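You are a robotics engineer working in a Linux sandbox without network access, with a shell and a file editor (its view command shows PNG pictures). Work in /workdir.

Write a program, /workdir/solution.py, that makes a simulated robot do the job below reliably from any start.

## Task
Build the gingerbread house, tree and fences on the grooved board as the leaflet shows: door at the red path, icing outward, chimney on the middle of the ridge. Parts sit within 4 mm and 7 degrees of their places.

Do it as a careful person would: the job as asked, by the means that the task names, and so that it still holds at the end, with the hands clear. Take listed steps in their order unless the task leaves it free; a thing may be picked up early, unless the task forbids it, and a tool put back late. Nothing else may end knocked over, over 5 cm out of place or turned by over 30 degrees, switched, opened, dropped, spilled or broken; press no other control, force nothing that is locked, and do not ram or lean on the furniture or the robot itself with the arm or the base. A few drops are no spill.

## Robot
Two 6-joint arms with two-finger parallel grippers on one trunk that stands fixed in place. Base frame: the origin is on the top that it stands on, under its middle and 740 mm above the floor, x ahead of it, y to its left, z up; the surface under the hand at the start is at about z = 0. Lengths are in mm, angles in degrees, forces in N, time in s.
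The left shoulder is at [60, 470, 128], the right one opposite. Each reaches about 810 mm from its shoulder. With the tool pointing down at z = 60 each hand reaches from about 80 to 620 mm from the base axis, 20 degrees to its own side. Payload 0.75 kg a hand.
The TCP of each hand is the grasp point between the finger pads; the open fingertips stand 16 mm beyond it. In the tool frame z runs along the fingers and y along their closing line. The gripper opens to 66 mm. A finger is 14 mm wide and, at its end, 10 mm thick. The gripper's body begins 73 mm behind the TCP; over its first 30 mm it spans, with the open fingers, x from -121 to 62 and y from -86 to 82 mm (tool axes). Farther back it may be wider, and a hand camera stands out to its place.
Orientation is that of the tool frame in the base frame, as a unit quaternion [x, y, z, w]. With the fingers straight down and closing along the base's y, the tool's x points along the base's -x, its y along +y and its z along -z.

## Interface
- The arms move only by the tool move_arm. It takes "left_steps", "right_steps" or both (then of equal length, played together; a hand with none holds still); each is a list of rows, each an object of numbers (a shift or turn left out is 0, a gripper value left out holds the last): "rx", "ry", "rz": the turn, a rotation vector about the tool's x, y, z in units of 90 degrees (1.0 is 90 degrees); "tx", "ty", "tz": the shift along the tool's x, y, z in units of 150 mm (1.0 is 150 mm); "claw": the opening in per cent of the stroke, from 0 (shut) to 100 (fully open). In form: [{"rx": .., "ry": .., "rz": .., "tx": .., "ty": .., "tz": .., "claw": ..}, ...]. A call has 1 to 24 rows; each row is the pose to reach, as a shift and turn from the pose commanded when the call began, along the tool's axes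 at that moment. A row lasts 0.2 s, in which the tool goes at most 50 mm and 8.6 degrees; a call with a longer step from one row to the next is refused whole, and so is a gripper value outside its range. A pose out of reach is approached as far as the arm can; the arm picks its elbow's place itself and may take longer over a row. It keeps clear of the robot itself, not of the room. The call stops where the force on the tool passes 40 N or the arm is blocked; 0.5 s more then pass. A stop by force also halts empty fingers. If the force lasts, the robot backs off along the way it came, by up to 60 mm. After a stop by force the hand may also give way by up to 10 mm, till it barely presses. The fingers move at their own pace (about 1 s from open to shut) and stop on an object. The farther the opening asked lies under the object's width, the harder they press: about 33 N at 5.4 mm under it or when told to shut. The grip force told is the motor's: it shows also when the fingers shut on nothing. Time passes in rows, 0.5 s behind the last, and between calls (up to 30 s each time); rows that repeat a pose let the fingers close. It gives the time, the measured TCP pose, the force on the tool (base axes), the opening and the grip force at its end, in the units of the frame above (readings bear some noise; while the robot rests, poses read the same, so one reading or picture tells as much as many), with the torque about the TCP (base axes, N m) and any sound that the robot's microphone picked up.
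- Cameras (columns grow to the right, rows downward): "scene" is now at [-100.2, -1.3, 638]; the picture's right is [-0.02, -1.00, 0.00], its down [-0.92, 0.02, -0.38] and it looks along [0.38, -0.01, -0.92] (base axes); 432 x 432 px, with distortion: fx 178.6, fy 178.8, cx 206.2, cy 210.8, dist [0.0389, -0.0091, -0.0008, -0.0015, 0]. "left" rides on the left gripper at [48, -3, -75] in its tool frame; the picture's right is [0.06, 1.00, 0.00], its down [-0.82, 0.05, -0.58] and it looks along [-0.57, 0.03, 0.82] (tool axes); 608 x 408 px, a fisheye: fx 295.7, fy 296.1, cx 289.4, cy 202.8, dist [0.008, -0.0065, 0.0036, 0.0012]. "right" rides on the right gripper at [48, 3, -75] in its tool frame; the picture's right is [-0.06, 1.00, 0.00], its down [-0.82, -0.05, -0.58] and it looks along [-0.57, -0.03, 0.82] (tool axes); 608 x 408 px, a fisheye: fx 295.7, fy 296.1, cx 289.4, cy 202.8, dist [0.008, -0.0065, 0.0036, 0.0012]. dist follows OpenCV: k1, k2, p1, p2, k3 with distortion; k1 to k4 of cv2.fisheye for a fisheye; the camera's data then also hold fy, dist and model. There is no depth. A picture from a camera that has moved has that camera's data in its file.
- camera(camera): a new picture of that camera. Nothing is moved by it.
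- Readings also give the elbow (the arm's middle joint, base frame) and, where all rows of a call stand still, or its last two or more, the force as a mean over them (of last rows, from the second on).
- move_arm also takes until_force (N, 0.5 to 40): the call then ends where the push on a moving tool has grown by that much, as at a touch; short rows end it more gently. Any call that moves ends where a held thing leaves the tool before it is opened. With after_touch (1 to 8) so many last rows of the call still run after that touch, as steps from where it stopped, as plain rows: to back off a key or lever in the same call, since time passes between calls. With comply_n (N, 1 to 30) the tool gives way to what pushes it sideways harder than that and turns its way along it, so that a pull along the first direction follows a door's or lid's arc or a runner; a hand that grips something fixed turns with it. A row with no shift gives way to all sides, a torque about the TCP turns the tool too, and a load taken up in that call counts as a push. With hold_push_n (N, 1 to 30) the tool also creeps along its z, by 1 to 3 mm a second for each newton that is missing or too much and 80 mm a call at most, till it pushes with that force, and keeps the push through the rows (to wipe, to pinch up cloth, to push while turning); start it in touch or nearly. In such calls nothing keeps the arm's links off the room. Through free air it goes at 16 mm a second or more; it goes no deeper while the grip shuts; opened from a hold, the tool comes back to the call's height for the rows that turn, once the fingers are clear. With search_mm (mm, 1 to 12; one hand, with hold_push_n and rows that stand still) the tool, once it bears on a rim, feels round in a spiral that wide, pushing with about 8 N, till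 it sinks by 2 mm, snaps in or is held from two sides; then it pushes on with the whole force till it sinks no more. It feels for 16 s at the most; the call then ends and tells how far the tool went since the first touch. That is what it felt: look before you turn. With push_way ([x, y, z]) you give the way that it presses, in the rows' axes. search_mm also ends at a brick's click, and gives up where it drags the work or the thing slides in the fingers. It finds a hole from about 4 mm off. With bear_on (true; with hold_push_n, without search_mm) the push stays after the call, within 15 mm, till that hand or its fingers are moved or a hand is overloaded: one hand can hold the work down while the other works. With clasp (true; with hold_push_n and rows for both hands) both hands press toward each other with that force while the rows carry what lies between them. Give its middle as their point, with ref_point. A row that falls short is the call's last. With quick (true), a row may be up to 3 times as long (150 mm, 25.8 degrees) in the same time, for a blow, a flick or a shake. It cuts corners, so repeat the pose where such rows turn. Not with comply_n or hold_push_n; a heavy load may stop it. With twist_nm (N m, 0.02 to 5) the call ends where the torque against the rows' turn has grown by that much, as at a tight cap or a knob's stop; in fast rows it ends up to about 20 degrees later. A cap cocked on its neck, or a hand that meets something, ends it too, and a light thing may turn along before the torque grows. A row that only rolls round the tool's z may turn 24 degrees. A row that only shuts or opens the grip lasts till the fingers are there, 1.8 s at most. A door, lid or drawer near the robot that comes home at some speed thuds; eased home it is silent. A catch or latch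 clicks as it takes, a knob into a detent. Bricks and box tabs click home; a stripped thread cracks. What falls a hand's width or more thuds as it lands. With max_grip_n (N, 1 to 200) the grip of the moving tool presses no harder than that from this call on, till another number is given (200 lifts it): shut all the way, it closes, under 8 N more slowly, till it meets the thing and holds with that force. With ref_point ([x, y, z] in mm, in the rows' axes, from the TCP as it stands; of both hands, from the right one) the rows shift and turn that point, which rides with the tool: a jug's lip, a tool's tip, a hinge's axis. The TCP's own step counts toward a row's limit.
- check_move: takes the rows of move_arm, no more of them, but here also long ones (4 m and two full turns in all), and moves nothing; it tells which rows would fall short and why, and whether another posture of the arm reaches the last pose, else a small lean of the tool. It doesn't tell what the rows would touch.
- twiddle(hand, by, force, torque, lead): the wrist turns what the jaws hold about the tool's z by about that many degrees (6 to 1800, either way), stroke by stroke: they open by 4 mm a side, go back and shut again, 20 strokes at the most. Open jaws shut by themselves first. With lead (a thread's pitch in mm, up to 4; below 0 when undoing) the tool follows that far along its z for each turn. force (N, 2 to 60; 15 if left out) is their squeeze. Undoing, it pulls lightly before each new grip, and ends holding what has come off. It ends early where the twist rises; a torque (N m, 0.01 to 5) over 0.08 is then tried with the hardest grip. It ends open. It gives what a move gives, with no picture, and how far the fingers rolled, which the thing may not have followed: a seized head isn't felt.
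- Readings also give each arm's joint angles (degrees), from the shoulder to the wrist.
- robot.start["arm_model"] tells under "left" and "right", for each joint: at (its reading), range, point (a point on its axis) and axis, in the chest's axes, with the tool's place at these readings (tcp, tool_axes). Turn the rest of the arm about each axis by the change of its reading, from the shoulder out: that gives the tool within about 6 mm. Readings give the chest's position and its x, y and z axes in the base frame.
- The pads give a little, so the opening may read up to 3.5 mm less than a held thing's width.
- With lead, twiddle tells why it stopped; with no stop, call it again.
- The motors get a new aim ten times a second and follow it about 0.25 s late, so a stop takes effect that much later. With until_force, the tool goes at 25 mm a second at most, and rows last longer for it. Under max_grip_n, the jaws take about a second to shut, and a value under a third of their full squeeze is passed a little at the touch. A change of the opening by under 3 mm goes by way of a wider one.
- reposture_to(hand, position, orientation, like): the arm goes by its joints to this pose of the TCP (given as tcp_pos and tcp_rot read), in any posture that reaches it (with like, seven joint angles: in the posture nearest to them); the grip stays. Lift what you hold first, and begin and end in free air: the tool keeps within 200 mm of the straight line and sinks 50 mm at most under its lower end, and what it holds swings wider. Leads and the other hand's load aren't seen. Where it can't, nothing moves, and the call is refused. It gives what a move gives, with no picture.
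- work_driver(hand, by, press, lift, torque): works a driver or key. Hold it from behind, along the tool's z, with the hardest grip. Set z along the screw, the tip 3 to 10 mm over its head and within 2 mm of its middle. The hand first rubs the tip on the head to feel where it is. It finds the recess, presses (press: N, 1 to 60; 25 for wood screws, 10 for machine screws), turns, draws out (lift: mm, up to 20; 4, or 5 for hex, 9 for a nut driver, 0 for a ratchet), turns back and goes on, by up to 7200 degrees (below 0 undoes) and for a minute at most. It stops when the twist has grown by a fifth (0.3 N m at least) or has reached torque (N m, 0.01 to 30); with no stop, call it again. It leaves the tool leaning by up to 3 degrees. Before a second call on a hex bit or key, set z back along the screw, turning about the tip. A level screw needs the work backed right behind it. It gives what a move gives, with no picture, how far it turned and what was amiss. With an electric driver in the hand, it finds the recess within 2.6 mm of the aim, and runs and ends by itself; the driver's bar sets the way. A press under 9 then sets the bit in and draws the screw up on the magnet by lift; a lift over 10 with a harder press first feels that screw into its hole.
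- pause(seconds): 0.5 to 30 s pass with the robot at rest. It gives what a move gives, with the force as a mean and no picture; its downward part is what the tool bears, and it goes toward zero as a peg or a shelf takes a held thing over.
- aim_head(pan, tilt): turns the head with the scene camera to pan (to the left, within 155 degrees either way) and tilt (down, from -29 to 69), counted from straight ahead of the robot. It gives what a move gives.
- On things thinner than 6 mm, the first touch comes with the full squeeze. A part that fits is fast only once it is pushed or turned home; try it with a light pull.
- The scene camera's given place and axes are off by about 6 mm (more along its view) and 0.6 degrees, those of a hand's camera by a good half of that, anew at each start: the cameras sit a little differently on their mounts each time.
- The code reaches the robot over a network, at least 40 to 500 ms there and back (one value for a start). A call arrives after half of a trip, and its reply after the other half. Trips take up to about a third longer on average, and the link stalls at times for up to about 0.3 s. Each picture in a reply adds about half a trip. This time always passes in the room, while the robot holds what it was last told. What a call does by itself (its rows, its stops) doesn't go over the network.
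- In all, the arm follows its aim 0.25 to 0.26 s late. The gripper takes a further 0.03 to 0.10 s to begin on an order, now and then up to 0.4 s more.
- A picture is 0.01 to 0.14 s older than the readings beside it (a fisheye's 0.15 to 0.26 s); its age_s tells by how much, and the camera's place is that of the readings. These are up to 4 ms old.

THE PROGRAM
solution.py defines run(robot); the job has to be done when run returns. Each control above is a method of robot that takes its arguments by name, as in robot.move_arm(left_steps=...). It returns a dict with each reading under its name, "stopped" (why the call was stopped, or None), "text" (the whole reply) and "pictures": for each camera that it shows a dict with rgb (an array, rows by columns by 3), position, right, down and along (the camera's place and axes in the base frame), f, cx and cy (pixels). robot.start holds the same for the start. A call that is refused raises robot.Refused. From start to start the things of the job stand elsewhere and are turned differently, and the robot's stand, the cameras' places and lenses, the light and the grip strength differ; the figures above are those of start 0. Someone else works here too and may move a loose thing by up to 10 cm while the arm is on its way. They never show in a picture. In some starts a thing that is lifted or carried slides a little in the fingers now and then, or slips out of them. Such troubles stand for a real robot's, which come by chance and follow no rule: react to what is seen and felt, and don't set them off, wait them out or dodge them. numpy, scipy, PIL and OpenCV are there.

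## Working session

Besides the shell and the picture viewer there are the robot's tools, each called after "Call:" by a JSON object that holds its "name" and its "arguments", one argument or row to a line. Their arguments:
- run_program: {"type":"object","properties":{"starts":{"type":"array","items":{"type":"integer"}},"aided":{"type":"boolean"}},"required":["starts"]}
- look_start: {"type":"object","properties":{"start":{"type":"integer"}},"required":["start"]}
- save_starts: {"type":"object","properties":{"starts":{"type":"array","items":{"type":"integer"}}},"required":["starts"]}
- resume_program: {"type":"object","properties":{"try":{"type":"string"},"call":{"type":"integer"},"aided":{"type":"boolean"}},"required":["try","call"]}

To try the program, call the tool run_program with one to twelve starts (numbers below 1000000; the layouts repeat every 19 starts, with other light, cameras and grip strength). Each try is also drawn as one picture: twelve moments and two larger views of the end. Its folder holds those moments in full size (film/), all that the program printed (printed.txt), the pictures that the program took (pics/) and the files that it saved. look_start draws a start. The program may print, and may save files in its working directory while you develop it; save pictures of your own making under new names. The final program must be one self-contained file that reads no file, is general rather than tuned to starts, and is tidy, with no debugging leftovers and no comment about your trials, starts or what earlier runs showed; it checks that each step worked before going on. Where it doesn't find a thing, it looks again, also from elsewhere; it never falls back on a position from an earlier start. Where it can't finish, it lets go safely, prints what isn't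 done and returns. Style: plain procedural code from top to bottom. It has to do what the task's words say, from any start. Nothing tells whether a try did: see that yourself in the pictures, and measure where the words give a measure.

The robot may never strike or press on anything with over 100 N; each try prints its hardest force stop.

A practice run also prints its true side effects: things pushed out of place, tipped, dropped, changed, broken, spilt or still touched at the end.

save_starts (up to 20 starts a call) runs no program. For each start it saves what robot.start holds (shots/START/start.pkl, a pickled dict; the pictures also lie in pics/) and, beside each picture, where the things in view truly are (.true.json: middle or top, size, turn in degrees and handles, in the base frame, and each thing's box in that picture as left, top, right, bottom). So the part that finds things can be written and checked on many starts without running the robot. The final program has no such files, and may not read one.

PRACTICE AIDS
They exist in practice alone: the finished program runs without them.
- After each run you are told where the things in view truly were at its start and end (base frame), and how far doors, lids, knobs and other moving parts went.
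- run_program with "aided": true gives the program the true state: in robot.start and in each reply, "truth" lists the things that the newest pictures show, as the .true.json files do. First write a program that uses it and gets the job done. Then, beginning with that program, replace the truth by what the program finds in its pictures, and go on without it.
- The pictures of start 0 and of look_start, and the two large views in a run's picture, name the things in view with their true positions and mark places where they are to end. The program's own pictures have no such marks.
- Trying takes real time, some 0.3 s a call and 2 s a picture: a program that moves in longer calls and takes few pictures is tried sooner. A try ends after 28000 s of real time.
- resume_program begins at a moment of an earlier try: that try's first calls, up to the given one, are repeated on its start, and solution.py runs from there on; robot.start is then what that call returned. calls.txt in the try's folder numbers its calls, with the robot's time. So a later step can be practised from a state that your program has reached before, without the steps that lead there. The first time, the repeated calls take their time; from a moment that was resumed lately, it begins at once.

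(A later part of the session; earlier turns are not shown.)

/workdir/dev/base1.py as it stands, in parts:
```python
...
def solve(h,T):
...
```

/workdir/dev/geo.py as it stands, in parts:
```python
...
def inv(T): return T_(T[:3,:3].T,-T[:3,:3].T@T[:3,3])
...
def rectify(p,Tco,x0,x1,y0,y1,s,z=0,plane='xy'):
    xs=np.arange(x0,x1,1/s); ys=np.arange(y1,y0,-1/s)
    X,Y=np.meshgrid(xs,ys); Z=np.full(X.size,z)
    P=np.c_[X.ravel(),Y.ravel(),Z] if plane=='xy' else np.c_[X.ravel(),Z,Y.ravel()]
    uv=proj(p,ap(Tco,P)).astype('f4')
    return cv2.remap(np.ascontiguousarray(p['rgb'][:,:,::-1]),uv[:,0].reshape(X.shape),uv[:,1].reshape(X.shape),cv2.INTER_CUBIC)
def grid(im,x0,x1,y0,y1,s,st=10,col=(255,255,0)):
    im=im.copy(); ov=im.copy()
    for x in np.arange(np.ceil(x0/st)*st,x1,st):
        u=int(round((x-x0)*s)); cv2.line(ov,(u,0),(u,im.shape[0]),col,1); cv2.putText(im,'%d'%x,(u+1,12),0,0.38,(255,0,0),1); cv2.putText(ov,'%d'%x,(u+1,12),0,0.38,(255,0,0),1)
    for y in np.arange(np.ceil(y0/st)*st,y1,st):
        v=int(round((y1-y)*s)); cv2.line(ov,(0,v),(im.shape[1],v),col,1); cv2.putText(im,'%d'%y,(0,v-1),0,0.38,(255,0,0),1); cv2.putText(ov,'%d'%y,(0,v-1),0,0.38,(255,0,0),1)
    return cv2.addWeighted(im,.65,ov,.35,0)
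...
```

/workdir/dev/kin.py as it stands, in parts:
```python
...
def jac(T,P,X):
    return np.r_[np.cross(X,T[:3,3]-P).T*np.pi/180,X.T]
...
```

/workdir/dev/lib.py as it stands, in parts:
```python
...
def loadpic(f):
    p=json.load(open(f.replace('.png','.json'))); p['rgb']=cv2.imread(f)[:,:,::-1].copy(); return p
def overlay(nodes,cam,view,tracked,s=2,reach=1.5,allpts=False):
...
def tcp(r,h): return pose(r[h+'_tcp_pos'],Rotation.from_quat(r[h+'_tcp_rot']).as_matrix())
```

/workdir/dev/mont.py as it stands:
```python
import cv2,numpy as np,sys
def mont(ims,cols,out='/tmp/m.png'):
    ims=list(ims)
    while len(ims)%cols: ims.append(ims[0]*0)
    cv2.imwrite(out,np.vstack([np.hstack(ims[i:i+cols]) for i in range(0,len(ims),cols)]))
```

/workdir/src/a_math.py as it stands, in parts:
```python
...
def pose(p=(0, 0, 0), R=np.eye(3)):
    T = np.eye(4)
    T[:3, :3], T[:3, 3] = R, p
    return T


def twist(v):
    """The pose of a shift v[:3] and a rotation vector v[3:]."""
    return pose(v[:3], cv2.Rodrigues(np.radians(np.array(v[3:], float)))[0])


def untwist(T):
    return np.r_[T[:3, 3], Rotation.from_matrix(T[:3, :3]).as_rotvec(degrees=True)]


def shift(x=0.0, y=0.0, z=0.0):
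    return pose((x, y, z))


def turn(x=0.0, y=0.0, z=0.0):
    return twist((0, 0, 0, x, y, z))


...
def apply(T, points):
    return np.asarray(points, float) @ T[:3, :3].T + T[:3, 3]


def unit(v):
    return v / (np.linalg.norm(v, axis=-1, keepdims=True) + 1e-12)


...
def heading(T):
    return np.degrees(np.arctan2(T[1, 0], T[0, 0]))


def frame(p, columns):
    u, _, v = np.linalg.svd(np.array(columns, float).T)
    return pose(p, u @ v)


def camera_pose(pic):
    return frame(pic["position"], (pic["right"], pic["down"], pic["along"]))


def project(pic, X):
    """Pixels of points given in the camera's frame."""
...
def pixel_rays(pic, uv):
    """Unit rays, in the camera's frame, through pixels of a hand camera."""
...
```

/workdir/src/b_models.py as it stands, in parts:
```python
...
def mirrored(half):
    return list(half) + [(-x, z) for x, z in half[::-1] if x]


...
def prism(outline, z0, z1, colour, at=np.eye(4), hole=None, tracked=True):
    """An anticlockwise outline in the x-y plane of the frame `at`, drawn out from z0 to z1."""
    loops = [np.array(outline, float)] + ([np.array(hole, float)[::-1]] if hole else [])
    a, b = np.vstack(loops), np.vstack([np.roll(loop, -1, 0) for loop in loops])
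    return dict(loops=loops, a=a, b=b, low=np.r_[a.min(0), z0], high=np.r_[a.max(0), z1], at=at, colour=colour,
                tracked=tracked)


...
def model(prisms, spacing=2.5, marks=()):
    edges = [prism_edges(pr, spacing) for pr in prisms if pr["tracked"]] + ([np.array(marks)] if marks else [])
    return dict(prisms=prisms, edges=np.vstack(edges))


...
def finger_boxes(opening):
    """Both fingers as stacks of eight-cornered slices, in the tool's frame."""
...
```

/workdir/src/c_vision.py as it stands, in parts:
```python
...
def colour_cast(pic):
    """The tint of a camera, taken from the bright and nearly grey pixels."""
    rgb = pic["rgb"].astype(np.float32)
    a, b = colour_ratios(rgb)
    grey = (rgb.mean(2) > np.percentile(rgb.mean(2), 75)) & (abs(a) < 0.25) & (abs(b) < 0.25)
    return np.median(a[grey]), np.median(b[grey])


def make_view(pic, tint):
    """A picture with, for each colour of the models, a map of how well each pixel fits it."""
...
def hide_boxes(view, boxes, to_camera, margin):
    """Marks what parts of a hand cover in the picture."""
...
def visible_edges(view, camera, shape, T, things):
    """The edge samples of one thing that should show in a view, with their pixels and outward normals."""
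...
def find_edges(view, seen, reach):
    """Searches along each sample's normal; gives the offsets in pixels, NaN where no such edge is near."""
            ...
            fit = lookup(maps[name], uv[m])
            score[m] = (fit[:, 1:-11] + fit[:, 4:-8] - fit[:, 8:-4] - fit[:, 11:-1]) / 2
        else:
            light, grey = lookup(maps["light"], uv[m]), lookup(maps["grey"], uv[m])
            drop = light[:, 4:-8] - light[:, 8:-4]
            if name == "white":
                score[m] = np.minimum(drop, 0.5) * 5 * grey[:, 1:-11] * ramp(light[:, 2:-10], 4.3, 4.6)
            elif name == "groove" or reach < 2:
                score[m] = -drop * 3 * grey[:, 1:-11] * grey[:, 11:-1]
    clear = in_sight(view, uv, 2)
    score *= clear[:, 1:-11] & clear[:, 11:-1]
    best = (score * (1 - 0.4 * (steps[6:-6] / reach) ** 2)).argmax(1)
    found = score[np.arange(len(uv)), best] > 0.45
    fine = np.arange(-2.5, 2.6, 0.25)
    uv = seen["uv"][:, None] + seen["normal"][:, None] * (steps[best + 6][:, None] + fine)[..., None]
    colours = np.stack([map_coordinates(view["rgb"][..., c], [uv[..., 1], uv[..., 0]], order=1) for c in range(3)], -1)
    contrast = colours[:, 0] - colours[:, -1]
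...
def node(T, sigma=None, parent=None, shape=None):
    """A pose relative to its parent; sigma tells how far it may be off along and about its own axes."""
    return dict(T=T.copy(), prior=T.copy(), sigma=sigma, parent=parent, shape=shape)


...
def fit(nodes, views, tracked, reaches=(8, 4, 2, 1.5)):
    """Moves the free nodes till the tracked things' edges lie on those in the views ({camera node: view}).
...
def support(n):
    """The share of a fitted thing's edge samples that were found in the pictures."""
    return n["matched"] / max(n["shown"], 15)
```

View /tmp/m.png

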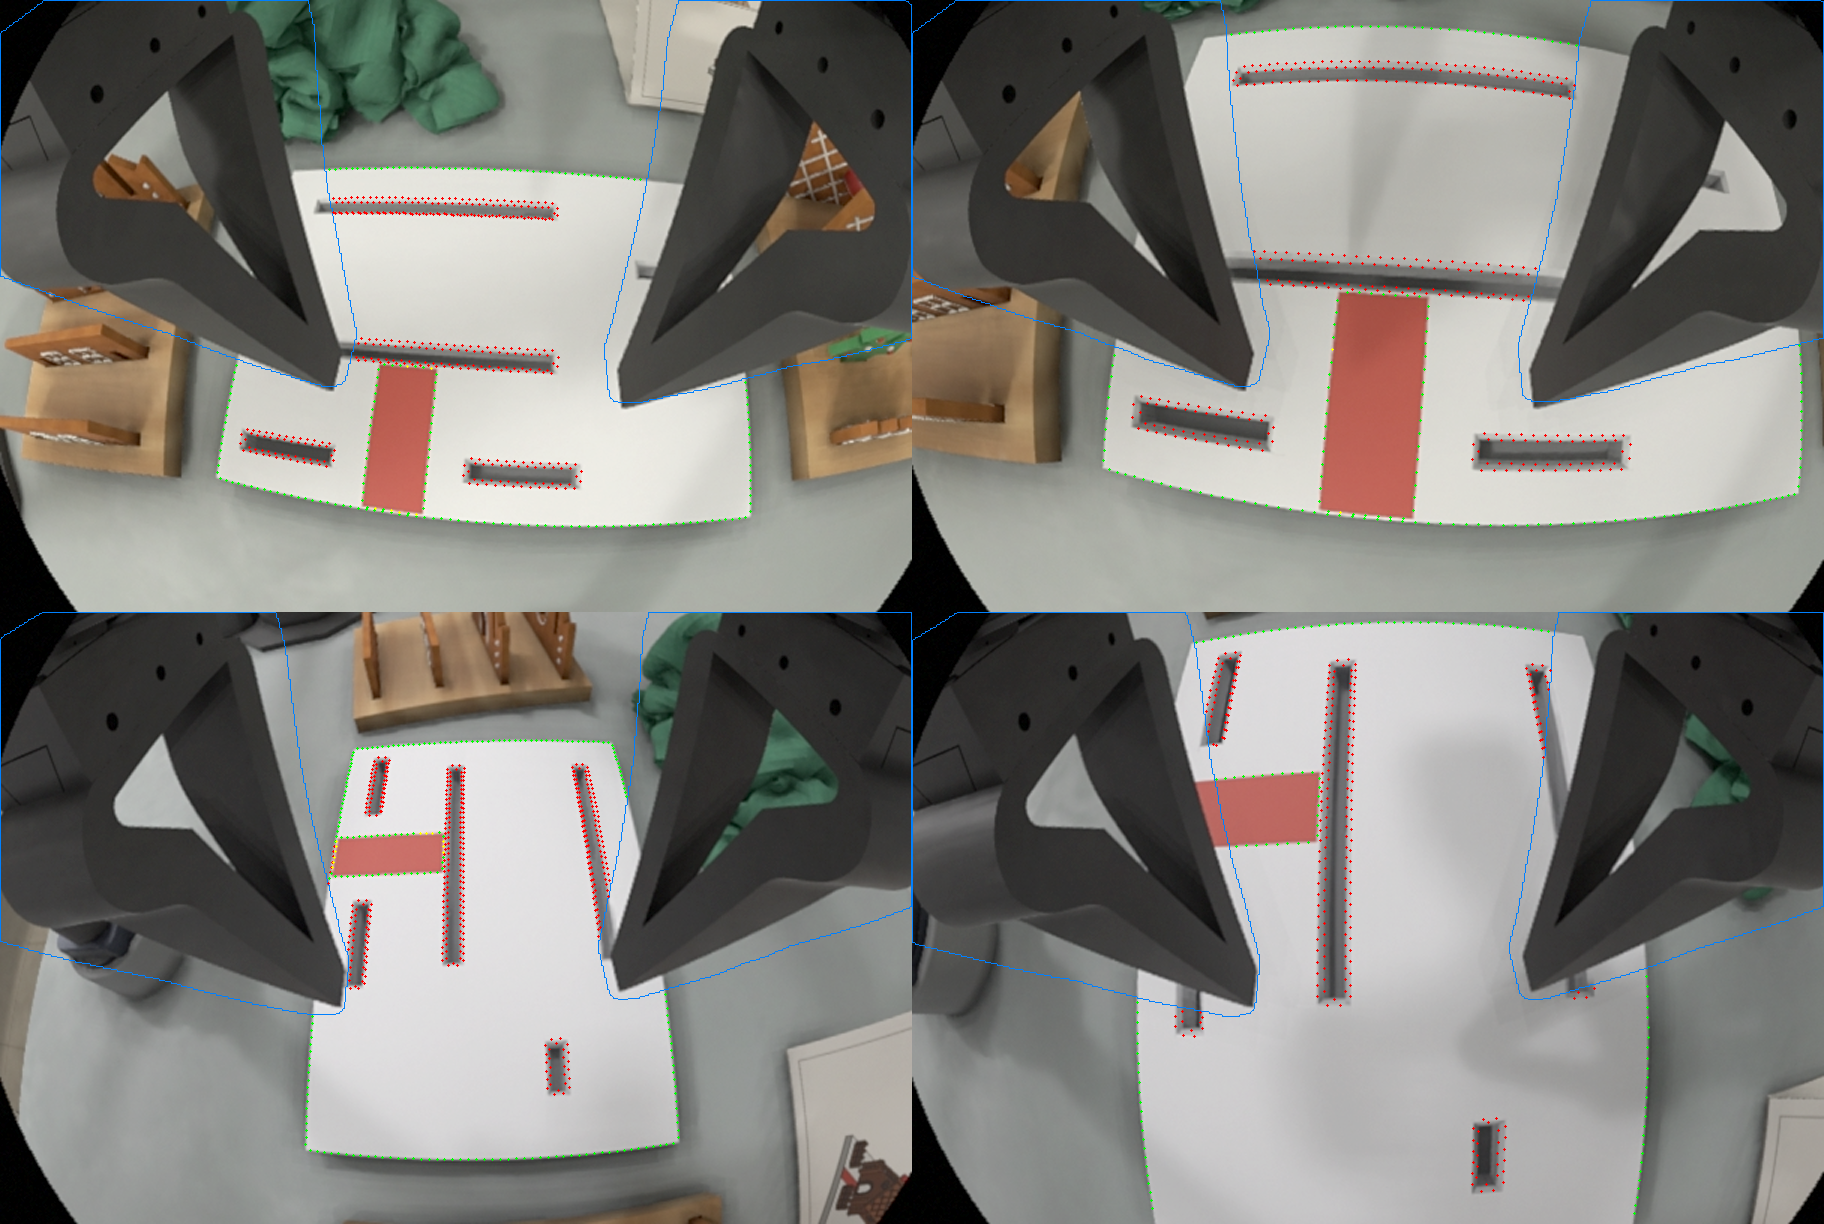

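```bash
cd /workdir; sed -i 's/score\[m\] = -drop \* 3/score[m] = drop * 3/' src/c_vision.py
cat > src/d_arms.py <<'EOF'
# ---------------------------------------------------------------- arms: kinematics and calibration

HANDS = ("left", "right")
JOINTS = [0, 1, 3, 4, 5, 6]
ARMS = {}
# How far the readings may be off: joint zeros, joints' give per N m of weight, the camera's mount.
ERROR_SIGMA = np.array([1.5] * 6 + [0.02, 0.1, 0.2, 1.0, 1.0, 0.02] + [2.5] * 3 + [0.4] * 3)


def cross(a, b):
    return a[..., [1, 2, 0]] * b[..., [2, 0, 1]] - a[..., [2, 0, 1]] * b[..., [1, 2, 0]]


def chain(arm, q):
    """The tool's pose at joint angles q, and a point on each joint's axis and its direction."""
    T, points, axes = np.eye(4), np.zeros((6, 3)), np.zeros((6, 3))
    for i, angle in enumerate(np.radians(q - arm["q0"])):
        p, axis = arm["points"][i], arm["axes"][i]
        points[i], axes[i] = T[:3, :3] @ p + T[:3, 3], T[:3, :3] @ axis
        R = cv2.Rodrigues(axis * angle)[0]
        T = T @ pose(p - R @ p, R)
    return T @ arm["tool"], points, axes


def jacobian(T, points, axes):
    return np.r_[np.radians(cross(axes, T[:3, 3] - points)).T, axes.T]


def weight_torques(arm, q):
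    T, points, axes = chain(arm, q)
    middles = np.vstack([(points[1:5] + points[2:6]) / 2, apply(T, (-10, 0, -100))])
    weights = np.outer((0.8, 0.8, 0.4, 0.3, 0.7), (0, 0, -0.00981))
    return np.array([axes[i] @ cross(middles[max(i - 1, 0):] - points[i], weights[max(i - 1, 0):]).sum(0)
                     for i in range(6)])


def bend(arm, q, errors=None):
    """By how much the joints truly stand off their readings."""
    errors = arm["errors"] if errors is None else errors
    return errors[:6] + errors[6:12] * weight_torques(arm, q)


def true_tool(arm, q):
    return chain(arm, q + bend(arm, q))[0]


def camera_mount(arm):
    return arm["mount"] @ twist(arm["errors"][12:])


def read_joints(arm, reply):
    """The joint readings, refined by the finer reading of the tool's position."""
    q = np.array(reply[arm["hand"] + "_joint angles"], float)[JOINTS]
    T, points, axes = chain(arm, q)
    J = jacobian(T, points, axes)[:3]
    return q + J.T @ np.linalg.solve(J @ J.T + 9 * np.eye(3), reply[arm["hand"] + "_tcp_pos"] - T[:3, 3])


def make_arm(start, hand):
    given, chest = start["arm_model"][hand], frame(start["chest position"], start["chest axes"])
    arm = dict(hand=hand, side=1 if hand == "left" else -1, q0=np.array(given["at"])[JOINTS],
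               limits=np.array(given["range"])[JOINTS], points=apply(chest, np.array(given["point"])[JOINTS]),
               axes=unit(np.array(given["axis"])[JOINTS] @ chest[:3, :3].T),
               tool=chest @ frame(given["tcp"], given["tool_axes"]), errors=np.zeros(18), sightings=[])
    arm["mount"] = inv(arm["tool"]) @ camera_pose(start["pictures"][hand])
    arm["tint"] = colour_cast(start["pictures"][hand])
    return arm


EOF
cat > /tmp/a.py <<'EOF'
exec(open('/workdir/dev/lib.py').read())
from scipy.optimize import least_squares
def ik(arm,Tg,q):
    q=np.array(q,float)
    for _ in range(40):
        T,P,X=chain(arm,q); e=np.r_[Tg[:3,3]-T[:3,3],untwist(Tg@inv(T))[3:]]
        d=np.linalg.solve(jac:=jacobian(T,P,X),e); q+=d*min(1,15/(abs(d).max()+1e-9))
    return q
for s,B in ((0,shift(268,-4,20)@turn(z=-92)),(14,shift(334,-37,20)@turn(z=8))):
    st=pickle.load(open(f'shots/{s}/start.pkl','rb')); arm=make_arm(st,'left'); print(untwist(arm['mount']))
    D=[];ims=[]
    for f in sorted(glob.glob(f'runs/006_start{s}/pics/*left.png'))[1:]:
        p=loadpic(f); Tt=camera_pose(p)@inv(arm['mount']); q=ik(arm,Tt,[60,20,70,0,80,60+heading(Tt@turn(y=180))])
        v=make_view(p,arm['tint']); hide_boxes(v,finger_boxes(66),inv(arm['mount']),8)
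        N={'board':node(B,shape=MODELS['board']),'cam':node(camera_pose(p),(10,10,10,4,4,4))}
        fit(N,{'cam':v},['board'],(24,16,8,4,2,1.5,1.5))
        print(q.round(0),untwist(inv(N['cam']['prior'])@N['cam']['T']),N['board']['shown'],N['board']['matched'],N['cam']['spread'])
        if support(N['board'])>.5: D.append((q,inv(B)@N['cam']['T'],N['cam']['information']))
    for name,mask in (('offsets',[1]*6+[1e-4]*6+[1]*6),('+compl',[1]*18)):
        sg=ERROR_SIGMA*mask
        def res(x,raw=False):
            e=x[:18]*sg; Bb=B@twist([x[18],x[19],0,0,0,x[20]]); out=[]
            for q,C,I in D:
                Tt=chain(arm,q+bend(arm,q,e))[0]
                d=untwist(inv(Bb@C)@Tt@arm['mount']@twist(e[12:]))
                W=np.linalg.cholesky(np.linalg.inv(np.linalg.inv(I)*.3+np.diag([.3,.3,.3,.1,.1,.1])**2)).T
                out.append(untwist(inv(Bb@C@inv(arm['mount']@twist(e[12:])))@Tt) if raw else W@d)
            return np.array(out) if raw else np.r_[np.concatenate(out),x[:18],x[18:]/.3]
        r=least_squares(res,np.zeros(21)); print(name,2*r.cost,r.x[:18]*sg); print('  sd',np.sqrt(np.diag(np.linalg.inv(r.jac.T@r.jac)))[:18]*sg); print('  rms',res(r.x,True).std(0))
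    print(res(r.x,True))
EOF
python3 /tmp/a.py
```

```text
[ 47.95  -2.32 -75.04 -28.05 -26.48  83.6 ]
[  60.   18.   84.    6.   71. -101.] [ 3.64  3.78  2.03  1.14 -0.76  0.93] 314 295 [0.55 0.56 0.19 0.14 0.12 0.06]
[ 60.  30.  52.   6. 100. -82.] [1.72 4.42 2.29 1.17 0.09 0.69] 388 297 [0.89 0.98 0.29 0.19 0.15 0.08]
[ 74.  27.  67.  -8.  89. -67.] [2.57 4.95 0.83 0.85 0.16 1.06] 339 285 [0.49 0.77 0.36 0.2  0.1  0.07]
[ 70.   6.  98. -10.  70. -44.] [2.47 4.52 1.58 0.36 0.07 1.4 ] 361 314 [0.79 0.44 0.35 0.09 0.16 0.12]
[ 52.  -4.  99.  15.  74. -42.] [0.12 2.45 2.5  0.52 0.28 1.42] 448 379 [0.96 0.56 0.24 0.09 0.14 0.13]
[65.  4. 84. -6. 87.  3.] [ 1.96  3.93  1.82 -0.26  0.13  0.94] 366 331 [1.71 0.91 0.33 0.17 0.25 0.17]
[60. -5. 97.  3. 78. -1.] [-0.75  2.87  2.24 -0.31  0.44  1.36] 404 361 [1.1  0.87 0.28 0.15 0.16 0.14]
[62. 34. 51. 13. 91. 73.] [-1.18 -1.86  1.48 -1.23 -0.31  0.63] 361 293 [0.7  0.82 0.32 0.18 0.13 0.09]
[67. 23. 80.  9. 80. 75.] [-1.1  -1.54  0.84 -1.32 -0.56  0.83] 353 327 [0.41 0.37 0.15 0.09 0.1  0.06]
[75. 20. 75. -7. 85. 87.] [-1.57 -1.07 -0.59 -1.35 -0.75  0.49] 322 291 [0.51 0.46 0.21 0.1  0.1  0.08]
[ 62.  20.  66.  13.  86. 142.] [ 1.81 -1.78  0.62 -0.58 -1.28  0.02] 351 280 [1.33 1.06 0.46 0.2  0.25 0.1 ]
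[ 67.  22.  78.   9.  74. 152.] [ 2.52 -1.57 -0.21 -0.33 -1.44  0.25] 319 263 [0.69 0.59 0.27 0.14 0.17 0.08]
offsets 32.395434899014816 [ 0.62  0.25 -0.41 -1.24 -0.09 -0.24  0.   -0.    0.    0.    0.   -0.    0.49  1.17  0.73 -0.06 -0.04 -0.02]
  sd [0.04 0.06 0.11 0.04 0.1  0.4  0.   0.   0.   0.   0.   0.   0.35 0.32 0.45 0.04 0.22 0.31]
  rms [0.24 0.73 0.24 0.16 0.07 0.06]
+compl 28.738287299571844 [ 0.62  0.46 -0.72 -1.24 -0.11 -0.26  0.   -0.02  0.06 -0.05  0.02  0.    0.51  1.28  0.51 -0.08 -0.04 -0.02]
  sd [0.04 0.14 0.66 0.04 0.11 0.4  0.02 0.01 0.14 0.23 0.37 0.02 0.35 0.36 0.55 0.04 0.22 0.31]
  rms [0.24 0.75 0.16 0.16 0.07 0.05]
[[ 0.37  0.09  0.04 -0.1  -0.08 -0.09]
 [ 0.48  0.17  0.02  0.04 -0.09 -0.01]
 [-0.15 -0.29  0.35 -0.06  0.07 -0.08]
 [-0.27 -0.35  0.09 -0.13  0.09  0.01]
 [-0.16  0.57 -0.25  0.19  0.02  0.04]
 [ 0.24 -2.47  0.16 -0.49 -0.18  0.05]
 [ 0.1   0.02 -0.06  0.05  0.01  0.1 ]
 [ 0.25  0.16 -0.16  0.02 -0.06  0.01]
 [-0.13 -0.02  0.01 -0.01 -0.   -0.06]
 [-0.19  0.12  0.08  0.02  0.02 -0.04]
 [ 0.24  0.29 -0.01  0.06 -0.04  0.05]
 [-0.05  0.36  0.28  0.12 -0.06  0.02]]
[ 47.32  -2.72 -74.9  -28.07 -26.4   83.57]
[ 67.  13.  81. -13.  75. -93.] [6.58 7.47 1.68 4.29 0.43 0.04] 284 267 [1.3  1.54 0.85 0.27 0.27 0.08]
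[  56.   31.   62.    7.   79. -104.] [ 4.28  3.46  4.12  4.26 -0.33 -1.11] 300 297 [0.71 0.66 0.38 0.13 0.16 0.08]
[ 68.  39.  44.  -8.  97. -74.] [ 1.06  5.99  1.65  3.87  2.61 -0.53] 337 319 [0.89 0.93 0.3  0.2  0.19 0.08]
[ 63.  16.  83.  -8.  73. -52.] [0.52 5.   2.35 2.72 2.41 1.74] 331 319 [0.88 0.68 0.28 0.13 0.17 0.07]
[ 49.  11.  78.  14.  83. -66.] [-0.27 -0.2   4.5   3.65  2.07  0.41] 387 377 [1.25 0.93 0.33 0.15 0.18 0.1 ]
[ 63.  25.  54.  -9.  96. -34.] [-4.21  4.66  2.38  1.78  4.32  0.8 ] 326 313 [1.99 0.88 0.34 0.15 0.33 0.08]
[ 44.  18.  63.  17.  99. -47.] [-2.14 -0.77  5.71  2.84  3.83  0.06] 383 373 [1.8  0.88 0.35 0.13 0.25 0.09]
[ 69.  24.  59. -11.  98.  32.] [-10.14  -3.73   0.71  -3.31   4.31   0.5 ] 284 272 [0.8  1.2  0.34 0.18 0.14 0.12]
[61. 34. 58. 10. 89. 71.] [ -2.95 -12.21   3.76  -4.83   1.65  -0.49] 320 298 [0.63 0.39 0.21 0.08 0.15 0.09]
[69. 33. 55. -6. 92. 79.] [ -4.21 -10.76  -0.06  -4.96   0.99  -1.12] 334 308 [0.76 0.53 0.28 0.1  0.14 0.14]
[ 57.  39.  33.  14. 100. 141.] [  3.12 -13.72   2.95  -3.12  -1.54  -3.98] 344 322 [1.05 1.36 0.53 0.27 0.17 0.1 ]
[ 61.  37.  56.  10.  84. 149.] [  5.87 -10.34   3.09  -2.32  -2.86  -3.16] 243 242 [0.53 0.54 0.19 0.15 0.11 0.08]
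offsets 104.17058852593614 [ 1.84  0.53 -0.15 -4.64 -0.46  2.24 -0.   -0.    0.   -0.    0.    0.    1.72 -1.73 -1.09 -0.25  0.05 -0.2 ]
  sd [0.04 0.07 0.13 0.04 0.1  0.41 0.   0.   0.   0.   0.   0.   0.37 0.3  0.43 0.04 0.22 0.31]
  rms [0.79 0.51 0.45 0.12 0.13 0.06]
+compl 78.01372442349577 [ 1.82  1.3  -0.41 -4.65 -0.48  2.24 -0.   -0.06  0.03 -0.38 -0.4  -0.    1.65 -1.31 -1.98 -0.27  0.06 -0.2 ]
  sd [0.04 0.17 0.69 0.04 0.11 0.41 0.02 0.01 0.14 0.19 0.48 0.02 0.38 0.35 0.52 0.04 0.22 0.31]
  rms [0.75 0.46 0.3  0.1  0.14 0.07]
[[ 1.64  0.36 -0.18 -0.03 -0.28  0.15]
 [ 0.24 -0.54  0.62 -0.13 -0.19  0.11]
 [-0.82  0.16 -0.59  0.02  0.11 -0.01]
 [-0.64 -0.12  0.04 -0.01  0.04  0.02]
 [ 0.2   0.01  0.09  0.1   0.03 -0.1 ]
 [ 0.25  0.03  0.07 -0.08 -0.01 -0.02]
 [ 0.7   0.26  0.1   0.08  0.05 -0.1 ]
 [-0.41  1.21  0.06  0.25 -0.    0.07]
 [-0.22 -0.5   0.08 -0.09  0.08  0.01]
 [ 0.09 -0.5  -0.52 -0.03 -0.01 -0.  ]
 [-1.42  0.22  0.12  0.08  0.3   0.04]
 [ 0.21  0.31  0.09 -0.08 -0.   -0.04]]
```

```bash
cd /workdir
cat > /tmp/a.py <<'EOF'
exec(open('/workdir/dev/lib.py').read())
from scipy.optimize import least_squares
L=pickle.load(open('runs/005_start0/log.pkl','rb'))
st=pickle.load(open('shots/0/start.pkl','rb')); A={h:make_arm(st,h) for h in HANDS}
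A['left']['errors'][:6]=[ 0.62,0.25,-0.41,-1.24,-0.09,-0.24]
ims=[]
for key,jobs in (('gable',[('door gable',(2,4,5),133),('window gable',(8,10,11),133)]),('wall',[('wall',(14,16,17),55)]),('roof',[('roof',(20,22,23),89)]),('upper',[('upper tree',(26,28,29),74)]),('lower',[('lower tree',(32,34,35),60)]),('fence',[('fence',(38,40,41),40)])):
    H=np.array(HALF_OUTLINES[key],float); M=[]
    for name,idx,dz in jobs:
      for i in idx:
        l=L[i]; o=l[1]; h='left' if o=='right' else 'right'; p=l[2]['pictures'][o]
        v=make_view(p,A[o]['tint']); hide_boxes(v,finger_boxes(66),inv(A[o]['mount']),6)
        C=camera_pose(p); Tt=tcp(l[3],h)
        hide_boxes(v,finger_boxes(6),inv(C)@Tt,3)
        N={'p':node(Tt@turn(x=180)@shift(-5*(key in('lower','fence')),0,-dz),(10,10,10,3,5,3),shape=MODELS[name]),'cam':node(C)}
        fit(N,{'cam':v},['p'],(16,12,8,4,3,2,1.5))
        print(name,untwist(inv(N['p']['prior'])@N['p']['T']),N['p']['shown'],N['p']['matched'],N['p']['spread'])
        if i==idx[1]: ims.append(overlay(N,'cam',v,['p'],s=2)[300:750,380:830])
        se=visible_edges(v,C,MODELS[name],N['p']['T'],[(MODELS[name],N['p']['T'])]); of=find_edges(v,se,3); ok=np.isfinite(of)
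        tg=se['uv'][ok]+se['normal'][ok]*of[ok,None]; P=se['P'][ok]
        X=inv(N['p']['T'])@C; r=pixel_rays(p,tg)@X[:3,:3].T; t=(P[:,1]-X[1,3])/r[:,1]; Q=X[:3,3]+r*t[:,None]
        m=abs(abs(P[:,1])-3.5)<.01
        M.append(np.c_[abs(P[m,0]),P[m,2],Q[m,0]*np.sign(P[m,0]),Q[m,2]])
    M=np.vstack(M); Hh=np.vstack([[0,H[0,1]],H,[0,H[-1,1]]])
    for a,b in zip(Hh,Hh[1:]):
        ln=np.linalg.norm(b-a)
        if ln<3: continue
        d=(b-a)/ln; n=np.array([d[1],-d[0]]); s=(M[:,:2]-a)@d; m=(abs((M[:,:2]-a)@n)<.01)&(s>0)&(s<ln)
        if m.sum()<3: continue
        e=(M[m,2:]-a)@n; f=least_squares(lambda x:x[0]+x[1]*(s[m]/ln-.5)-e,[0,0],loss='cauchy',f_scale=.2).x
        print('    ',a,b,'n%d out %.2f .. %.2f'%(m.sum(),f[0]-f[1]/2,f[0]+f[1]/2))
mont(ims,4)
EOF
python3 /tmp/a.py
```

```text
door gable [-5.28 -4.79 -0.94 -2.34  2.18 -1.39] 240 195 [0.16 0.42 0.2  0.68 0.16 0.31]
door gable [-2.15 -7.23 -1.44 -0.91  1.75 -0.87] 225 166 [0.27 0.49 0.28 0.43 0.19 0.29]
door gable [ 2.26  4.99 -0.82  1.86 -0.98 -1.66] 238 210 [0.16 0.38 0.18 0.62 0.15 0.3 ]
window gable [-5.75 -5.03 -0.42 -2.43  2.2  -1.26] 229 197 [0.17 0.43 0.21 0.69 0.15 0.3 ]
window gable [-2.79 -6.98 -0.98 -1.04  1.77 -0.79] 203 169 [0.25 0.47 0.26 0.43 0.19 0.27]
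window gable [ 0.77  5.17 -0.34  1.95 -0.88 -1.58] 229 200 [0.16 0.46 0.22 0.76 0.15 0.3 ]
     [0. 0.] [70.5  0. ] n294 out -0.02 .. 0.00
     [72.   1.5] [72. 69.] n307 out 0.22 .. -0.60
     [72. 69.] [68. 72.] n4 out 0.10 .. 0.10
     [68. 72.] [59.5 65.5] n21 out -1.61 .. -1.61
     [59.5 65.5] [45.5 82. ] n66 out -0.58 .. -0.01
     [45.5 82. ] [45.5 42. ] n139 out -0.14 .. -0.54
     [45.5 42. ] [37.5 42. ] n18 out -0.29 .. -0.88
     [37.5 42. ] [37.5 83.5] n142 out 0.19 .. -0.14
     [36. 85.] [36. 94.] n18 out -0.54 .. -0.73
     [36. 94.] [  0. 137.] n148 out -0.30 .. 0.87
wall [ 0.2  -3.96 -0.    0.87  1.71 -0.5 ] 116 99 [0.18 0.63 0.21 1.47 0.35 1.07]
wall [ 3.6  -6.97 -1.09 -0.88  1.72 -0.61] 108 91 [0.9  2.08 0.81 1.14 0.48 1.08]
wall [ 3.74  4.03  0.16 -0.22 -1.4  -0.68] 113 92 [0.18 0.66 0.22 1.79 0.39 1.09]
     [0. 0.] [38.5  0. ] n57 out -0.07 .. -0.10
     [38.5  0. ] [41.   2.5] n6 out 0.44 .. 0.44
     [41.   2.5] [41. 28.] n45 out -0.14 .. -0.13
     [41. 28.] [49. 28.] n9 out -0.17 .. 0.06
     [49. 28.] [49.   2.5] n45 out -0.47 .. -0.42
     [49.   2.5] [51.5  0. ] n6 out 0.24 .. 0.24
     [51.5  0. ] [62.5  0. ] n18 out -0.28 .. 0.25
     [62.5  0. ] [62.5 56. ] n101 out 0.03 .. -0.15
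     [62.5 56. ] [ 0. 56.] n5 out 0.35 .. 0.80
roof [ 1.53  4.22  2.51  1.11 -4.63  2.11] 135 93 [0.24 0.58 0.13 1.93 0.22 0.77]
roof [ 3.58  3.39  2.46 -1.2  -4.73  2.23] 142 97 [0.24 0.41 0.14 0.65 0.18 0.45]
roof [ 1.21 -3.77  2.37 -1.46  1.93  2.73] 131 89 [0.25 0.65 0.15 2.15 0.23 0.78]
     [0. 0.] [62.  0.] n133 out -0.06 .. -0.03
     [62.  0.] [62. 93.] n84 out 0.16 .. -0.18
     [62. 93.] [ 0. 93.] n73 out -0.11 .. -0.06
upper tree [ 2.59  5.75  0.06 -0.51 -5.41 -0.01] 68 61 [0.33 1.27 0.29 2.48 0.5  2.15]
upper tree [ 6.91  7.89 -1.22 -1.86 -4.62  1.78] 96 90 [0.94 1.59 0.47 1.21 0.6  1.46]
upper tree [ 3.27 -2.46 -0.01 -0.34  2.23 -0.22] 69 63 [0.33 1.59 0.39 2.54 0.51 2.13]
     [ 0. 31.] [ 4. 31.] n5 out 6.11 .. -8.79
     [ 4. 31.] [4.  2.5] n30 out -0.47 .. -0.01
     [4.  2.5] [6.5 0. ] n6 out 0.27 .. 0.27
     [6.5 0. ] [12.  0.] n6 out -0.03 .. -0.03
     [12.  0.] [12.  8.] n11 out 0.72 .. -0.19
     [12.  8.] [32.  8.] n41 out 0.06 .. -0.09
     [32.  8.] [18. 32.] n39 out 0.24 .. -0.63
     [18. 32.] [26. 32.] n10 out -0.09 .. -0.15
     [26. 32.] [13. 56.] n50 out 0.24 .. -0.56
     [13. 56.] [17.5 56. ] n4 out -0.53 .. -0.53
     [17.5 56. ] [ 0. 86.] n16 out 0.64 .. -0.67
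lower tree [-0.13  5.15 -0.05 -0.46 -1.95  1.24] 63 62 [0.32 1.24 0.31 2.08 0.5  2.3 ]
lower tree [ 3.28  6.05 -0.63 -1.21 -2.24  2.75] 65 60 [1.25 1.92 0.67 1.26 0.63 1.78]
lower tree [ 2.88 -4.64  0.17  1.31  4.55  1.  ] 74 66 [0.31 1.22 0.28 2.19 0.5  2.34]
     [0. 0.] [10.5  0. ] n18 out 0.35 .. -0.24
     [12.   1.5] [12. 22.] n41 out 0.06 .. 0.11
     [12. 22.] [32. 22.] n41 out -0.03 .. -0.07
     [32. 22.] [18. 46.] n47 out 0.19 .. -0.60
     [18. 46.] [26. 46.] n8 out -0.32 .. -0.33
     [26. 46.] [13. 70.] n33 out 0.24 .. -0.41
fence [-2.56  3.44  0.47 -0.24 -1.54  0.89] 59 52 [0.28 1.2  0.33 2.38 0.68 2.4 ]
fence [ 0.71  6.63 -0.56 -1.49 -1.31  0.43] 60 47 [0.71 1.56 0.49 1.63 0.5  1.35]
fence [ 1.62 -4.23  0.72 -0.65  5.54  1.07] 67 57 [0.29 1.02 0.28 2.15 0.69 2.42]
     [0. 0.] [23.5  0. ] n35 out -0.06 .. 0.06
     [25.   1.5] [25. 14.] n24 out -0.01 .. 0.06
     [25. 14.] [34. 14.] n11 out -0.18 .. -0.31
     [34. 14.] [34. 42.] n53 out -0.03 .. -0.01
     [34. 42.] [27. 49.] n12 out 0.02 .. -0.11
     [27. 49.] [20. 42.] n12 out -0.37 .. -0.66
     [20. 36.] [16. 36.] n3 out -0.46 .. -0.46
```

View /tmp/m.png

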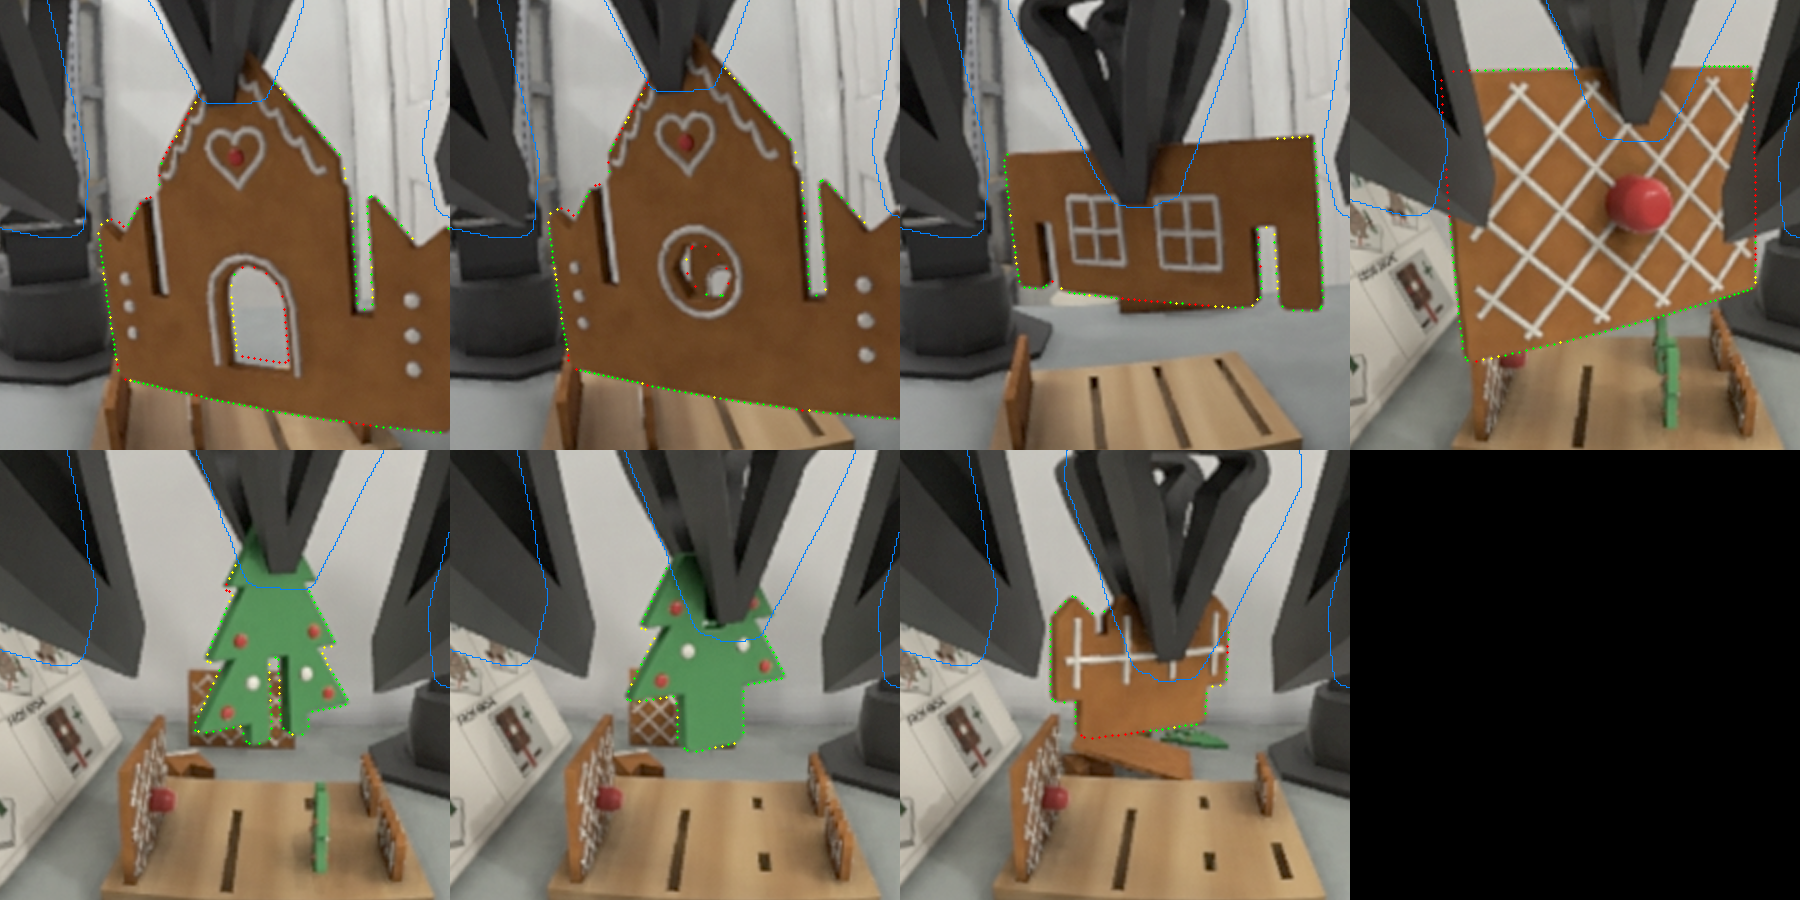

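```bash
cd /workdir; cat > dev/shape.py <<'EOF'
exec(open('/workdir/dev/lib.py').read())
from scipy.optimize import least_squares
def shapefit(make,x0,sig,views,colour,thick=7,n=4,fixed=()):
    # views: list of (view, camera, T0, sigma, holeindex); make(x,k)->(half outline, hole)
    x=np.array(x0,float); Ts=[v[2] for v in views]
    for it in range(n):
        data=[]
        for i,(v,C,T0,sg,k) in enumerate(views):
            half,hole=make(x,k); sh=model([prism(mirrored(half),-thick/2,thick/2,colour,UPRIGHT,hole)],1.5)
            N={'p':node(T0,sg,shape=sh),'cam':node(C)}; N['p']['T']=Ts[i]
            fit(N,{'cam':v},['p'],(16,12,8,4,3,2) if it==0 else (3,2)); Ts[i]=N['p']['T']
            se=visible_edges(v,C,sh,Ts[i],[(sh,Ts[i])]); of=find_edges(v,se,4 if it<2 else 2); ok=np.isfinite(of)
            P=se['P'][ok]; pr=sh['prisms'][0]; a,b=pr['a'],pr['b']; e=b-a
            s=np.clip(((P[:,None,[0,2]]-a)*e).sum(2)/(e*e).sum(1),0,1); d=np.linalg.norm(a+e*s[...,None]-P[:,None,[0,2]],axis=2); j=d.argmin(1)
            data.append((j,s[np.arange(len(j)),j],P[:,1],se['uv'][ok]+se['normal'][ok]*of[ok,None],se['normal'][ok]))
        def res(z):
            out=[(z[:len(x)]-x0)/sig*.3]
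            for i,(v,C,T0,sg,k) in enumerate(views):
                half,hole=make(z[:len(x)],k); pr=prism(mirrored(half),0,1,colour,UPRIGHT,hole); j,s,y,tg,nn=data[i]
                Q=pr['a'][j]+(pr['b'][j]-pr['a'][j])*s[:,None]; T=Ts[i]@twist(z[len(x)+1+6*i:][:6])
                out+= [((project(v['pic'],apply(inv(C)@T,np.c_[Q[:,0],y,Q[:,1]]))-tg)*nn).sum(1)+z[len(x)],untwist(inv(T0)@T)/sg*.3]
            return np.concatenate(out)
        r=least_squares(res,np.r_[x,0,np.zeros(6*len(views))],loss='cauchy',f_scale=.3); x=r.x[:len(x)]
        Ts=[T@twist(r.x[len(x)+1+6*i:][:6]) for i,T in enumerate(Ts)]
    print(x,'bias %.2f'%r.x[len(x)],'mad %.2f'%np.median(abs(r.fun))); return x,Ts
EOF
cat > /tmp/a.py <<'EOF'
exec(open('/workdir/dev/shape.py').read())
L=pickle.load(open('runs/005_start0/log.pkl','rb'))
st=pickle.load(open('shots/0/start.pkl','rb')); A={h:make_arm(st,h) for h in HANDS}
def V(i,dz,k=0,dx=0):
    l=L[i]; o=l[1]; h='left' if o=='right' else 'right'; p=l[2]['pictures'][o]
    v=make_view(p,A[o]['tint']); hide_boxes(v,finger_boxes(l[3][o+'_gripper_width']),inv(A[o]['mount']),6)
    C=camera_pose(p); Tt=tcp(l[3],h); hide_boxes(v,finger_boxes(6),inv(C)@Tt,3)
    return v,C,Tt@turn(x=180)@shift(dx,0,-dz),np.array((10,10,10,3,5,3.)),k
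def gable(x,k):
    e1,e2x,e2z,nx,nz,so,si,sb,stp,sx,pk,dw,d0,d1,wr,wz=x
    sl=lambda u:nz+(pk-nz)*(1-u/nx)
    half=[(70.5,0),(72,1.5),(72,e1),(e2x,e2z),(nx,nz),(so,sl(so)),(so,sb),(si,sb),(si,stp),(sx,stp+1.5),(sx,sl(sx)),(0,pk)]
    hole=[(-dw,d0),(dw,d0)]+[(dw*np.cos(a),d1+dw*np.sin(a)) for a in np.linspace(0,np.pi,9)] if k==0 else [(wr*np.cos(a),wz+wr*np.sin(a)) for a in np.linspace(0,2*np.pi,12,endpoint=False)]
    return half,hole
shapefit(gable,[69,68,71,59.5,65.5,45.5,37.5,42,83.5,36,138,13,17,44,11,50],3,[V(i,133,int(i>6)) for i in (2,4,5,8,10,11)],'ginger')
def wall(x,k):
    a,b,d,c,H=x
    return [(a-c,0),(a,c),(a,d),(b,d),(b,c),(b+c,0),(62.5,0),(62.5,H)],None
shapefit(wall,[41,49,28,2.5,56],3,[V(i,55) for i in (14,16,17)],'ginger')
def tree(x,k):
    tw,z1,a1,z2,b2,a2,z3,b3,H,sw,sd,c,h0,ld=x
    if k==0: return [(sw,sd),(sw,c),(sw+c,0),(tw,0),(tw,z1),(32,z1),(a1,z2),(b2,z2),(a2,z3),(b3,z3),(0,H)],None
    return [(tw-1.5,0),(tw,1.5),(tw,z1+h0),(32,z1+h0),(a1,z2+h0),(b2,z2+h0),(a2,z3+h0),(sw+c,z3+h0),(sw,z3+h0-c),(sw,ld)],None
shapefit(tree,[12,8,18,32,26,13,56,17.5,86,4,31,2.5,14,45],3,[V(i,74) for i in (26,28,29)]+[V(i,60,1,-5) for i in (32,34,35)],'green')
def fence(x,k):
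    t,z1,z2,H,p,g,gz=x
    return [(t-1.5,0),(t,1.5),(t,z1),(34,z1),(34,z2),(34-p,H),(34-2*p,z2),(34-2*p,gz),(g+2*p,gz),(g+2*p,z2),(g+p,H),(g,z2),(g,gz)],None
shapefit(fence,[25,14,42,49,7,2,36],3,[V(i,40,0,-5) for i in (38,40,41)],'ginger')
shapefit(lambda x,k:([(62,0),(62,x[0])],None),[93],3,[V(i,89) for i in (20,22,23)],'ginger')
EOF
python3 /tmp/a.py
```

```text
[ 68.48  68.95  70.75  59.64  64.32  45.48  38.14  41.69  76.94  38.07 138.64  13.09  16.09  43.78  11.02  50.23] bias -0.62 mad 0.12
[40.83 50.16 28.03  1.12 54.8 ] bias 0.39 mad 0.13
[12.24  7.92 17.22 31.79 26.   12.18 55.67 18.15 85.31  3.74 30.    2.35 13.84 45.  ] bias -0.51 mad 0.12
[24.97 14.15 41.6  48.32  6.75  2.17 35.3 ] bias 0.03 mad 0.09
[92.46] bias 0.23 mad 0.10
```

```bash
cd /workdir; sed -i 's|out=\[(z\[:len(x)\]-x0)/sig\*.3\]|out=[(z[:len(x)]-x0)/sig*.3,np.full(400,z[len(x)]+.1)]|' dev/shape.py; sed -i 's/^shapefit(gable,\(.*\),3,\[V/xg,Tg=shapefit(gable,\1,np.r_[[3]*8,.3,.3,[3]*6],[V/' /tmp/a.py; cat >> /tmp/a.py <<'EOF'
import geo
ims=[]
for i,T in zip((2,5,8,11),[Tg[k] for k in (0,2,3,5)]):
    v,C,*_=V(i,133); X=inv(C)@T
    for sx in (1,):
        im=geo.rectify(v['pic'],X@turn(z=0 if i in(2,8) else 180),25,80,55,115,8,z=0,plane='xz'); ims.append(geo.grid((255*(im/255.)**.7).astype('u1'),25,80,55,115,8,st=5))
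mont(ims,4)
EOF
python3 /tmp/a.py
```

```text
[ 69.07  69.39  70.3   60.35  63.16  46.14  37.91  41.08  83.5   35.88 138.39  13.57  15.3   43.46  11.47  49.98] bias -0.10 mad 0.09
[40.96 49.42 27.94  1.31 55.39] bias -0.10 mad 0.03
[12.11  8.05 16.87 32.25 25.91 11.85 56.49 17.87 85.6   4.17 30.47  1.96 13.97 45.  ] bias -0.10 mad 0.05
[25.   14.11 41.64 48.43  6.84  2.06 35.44] bias -0.10 mad 0.00
[92.58] bias -0.10 mad 0.01
```

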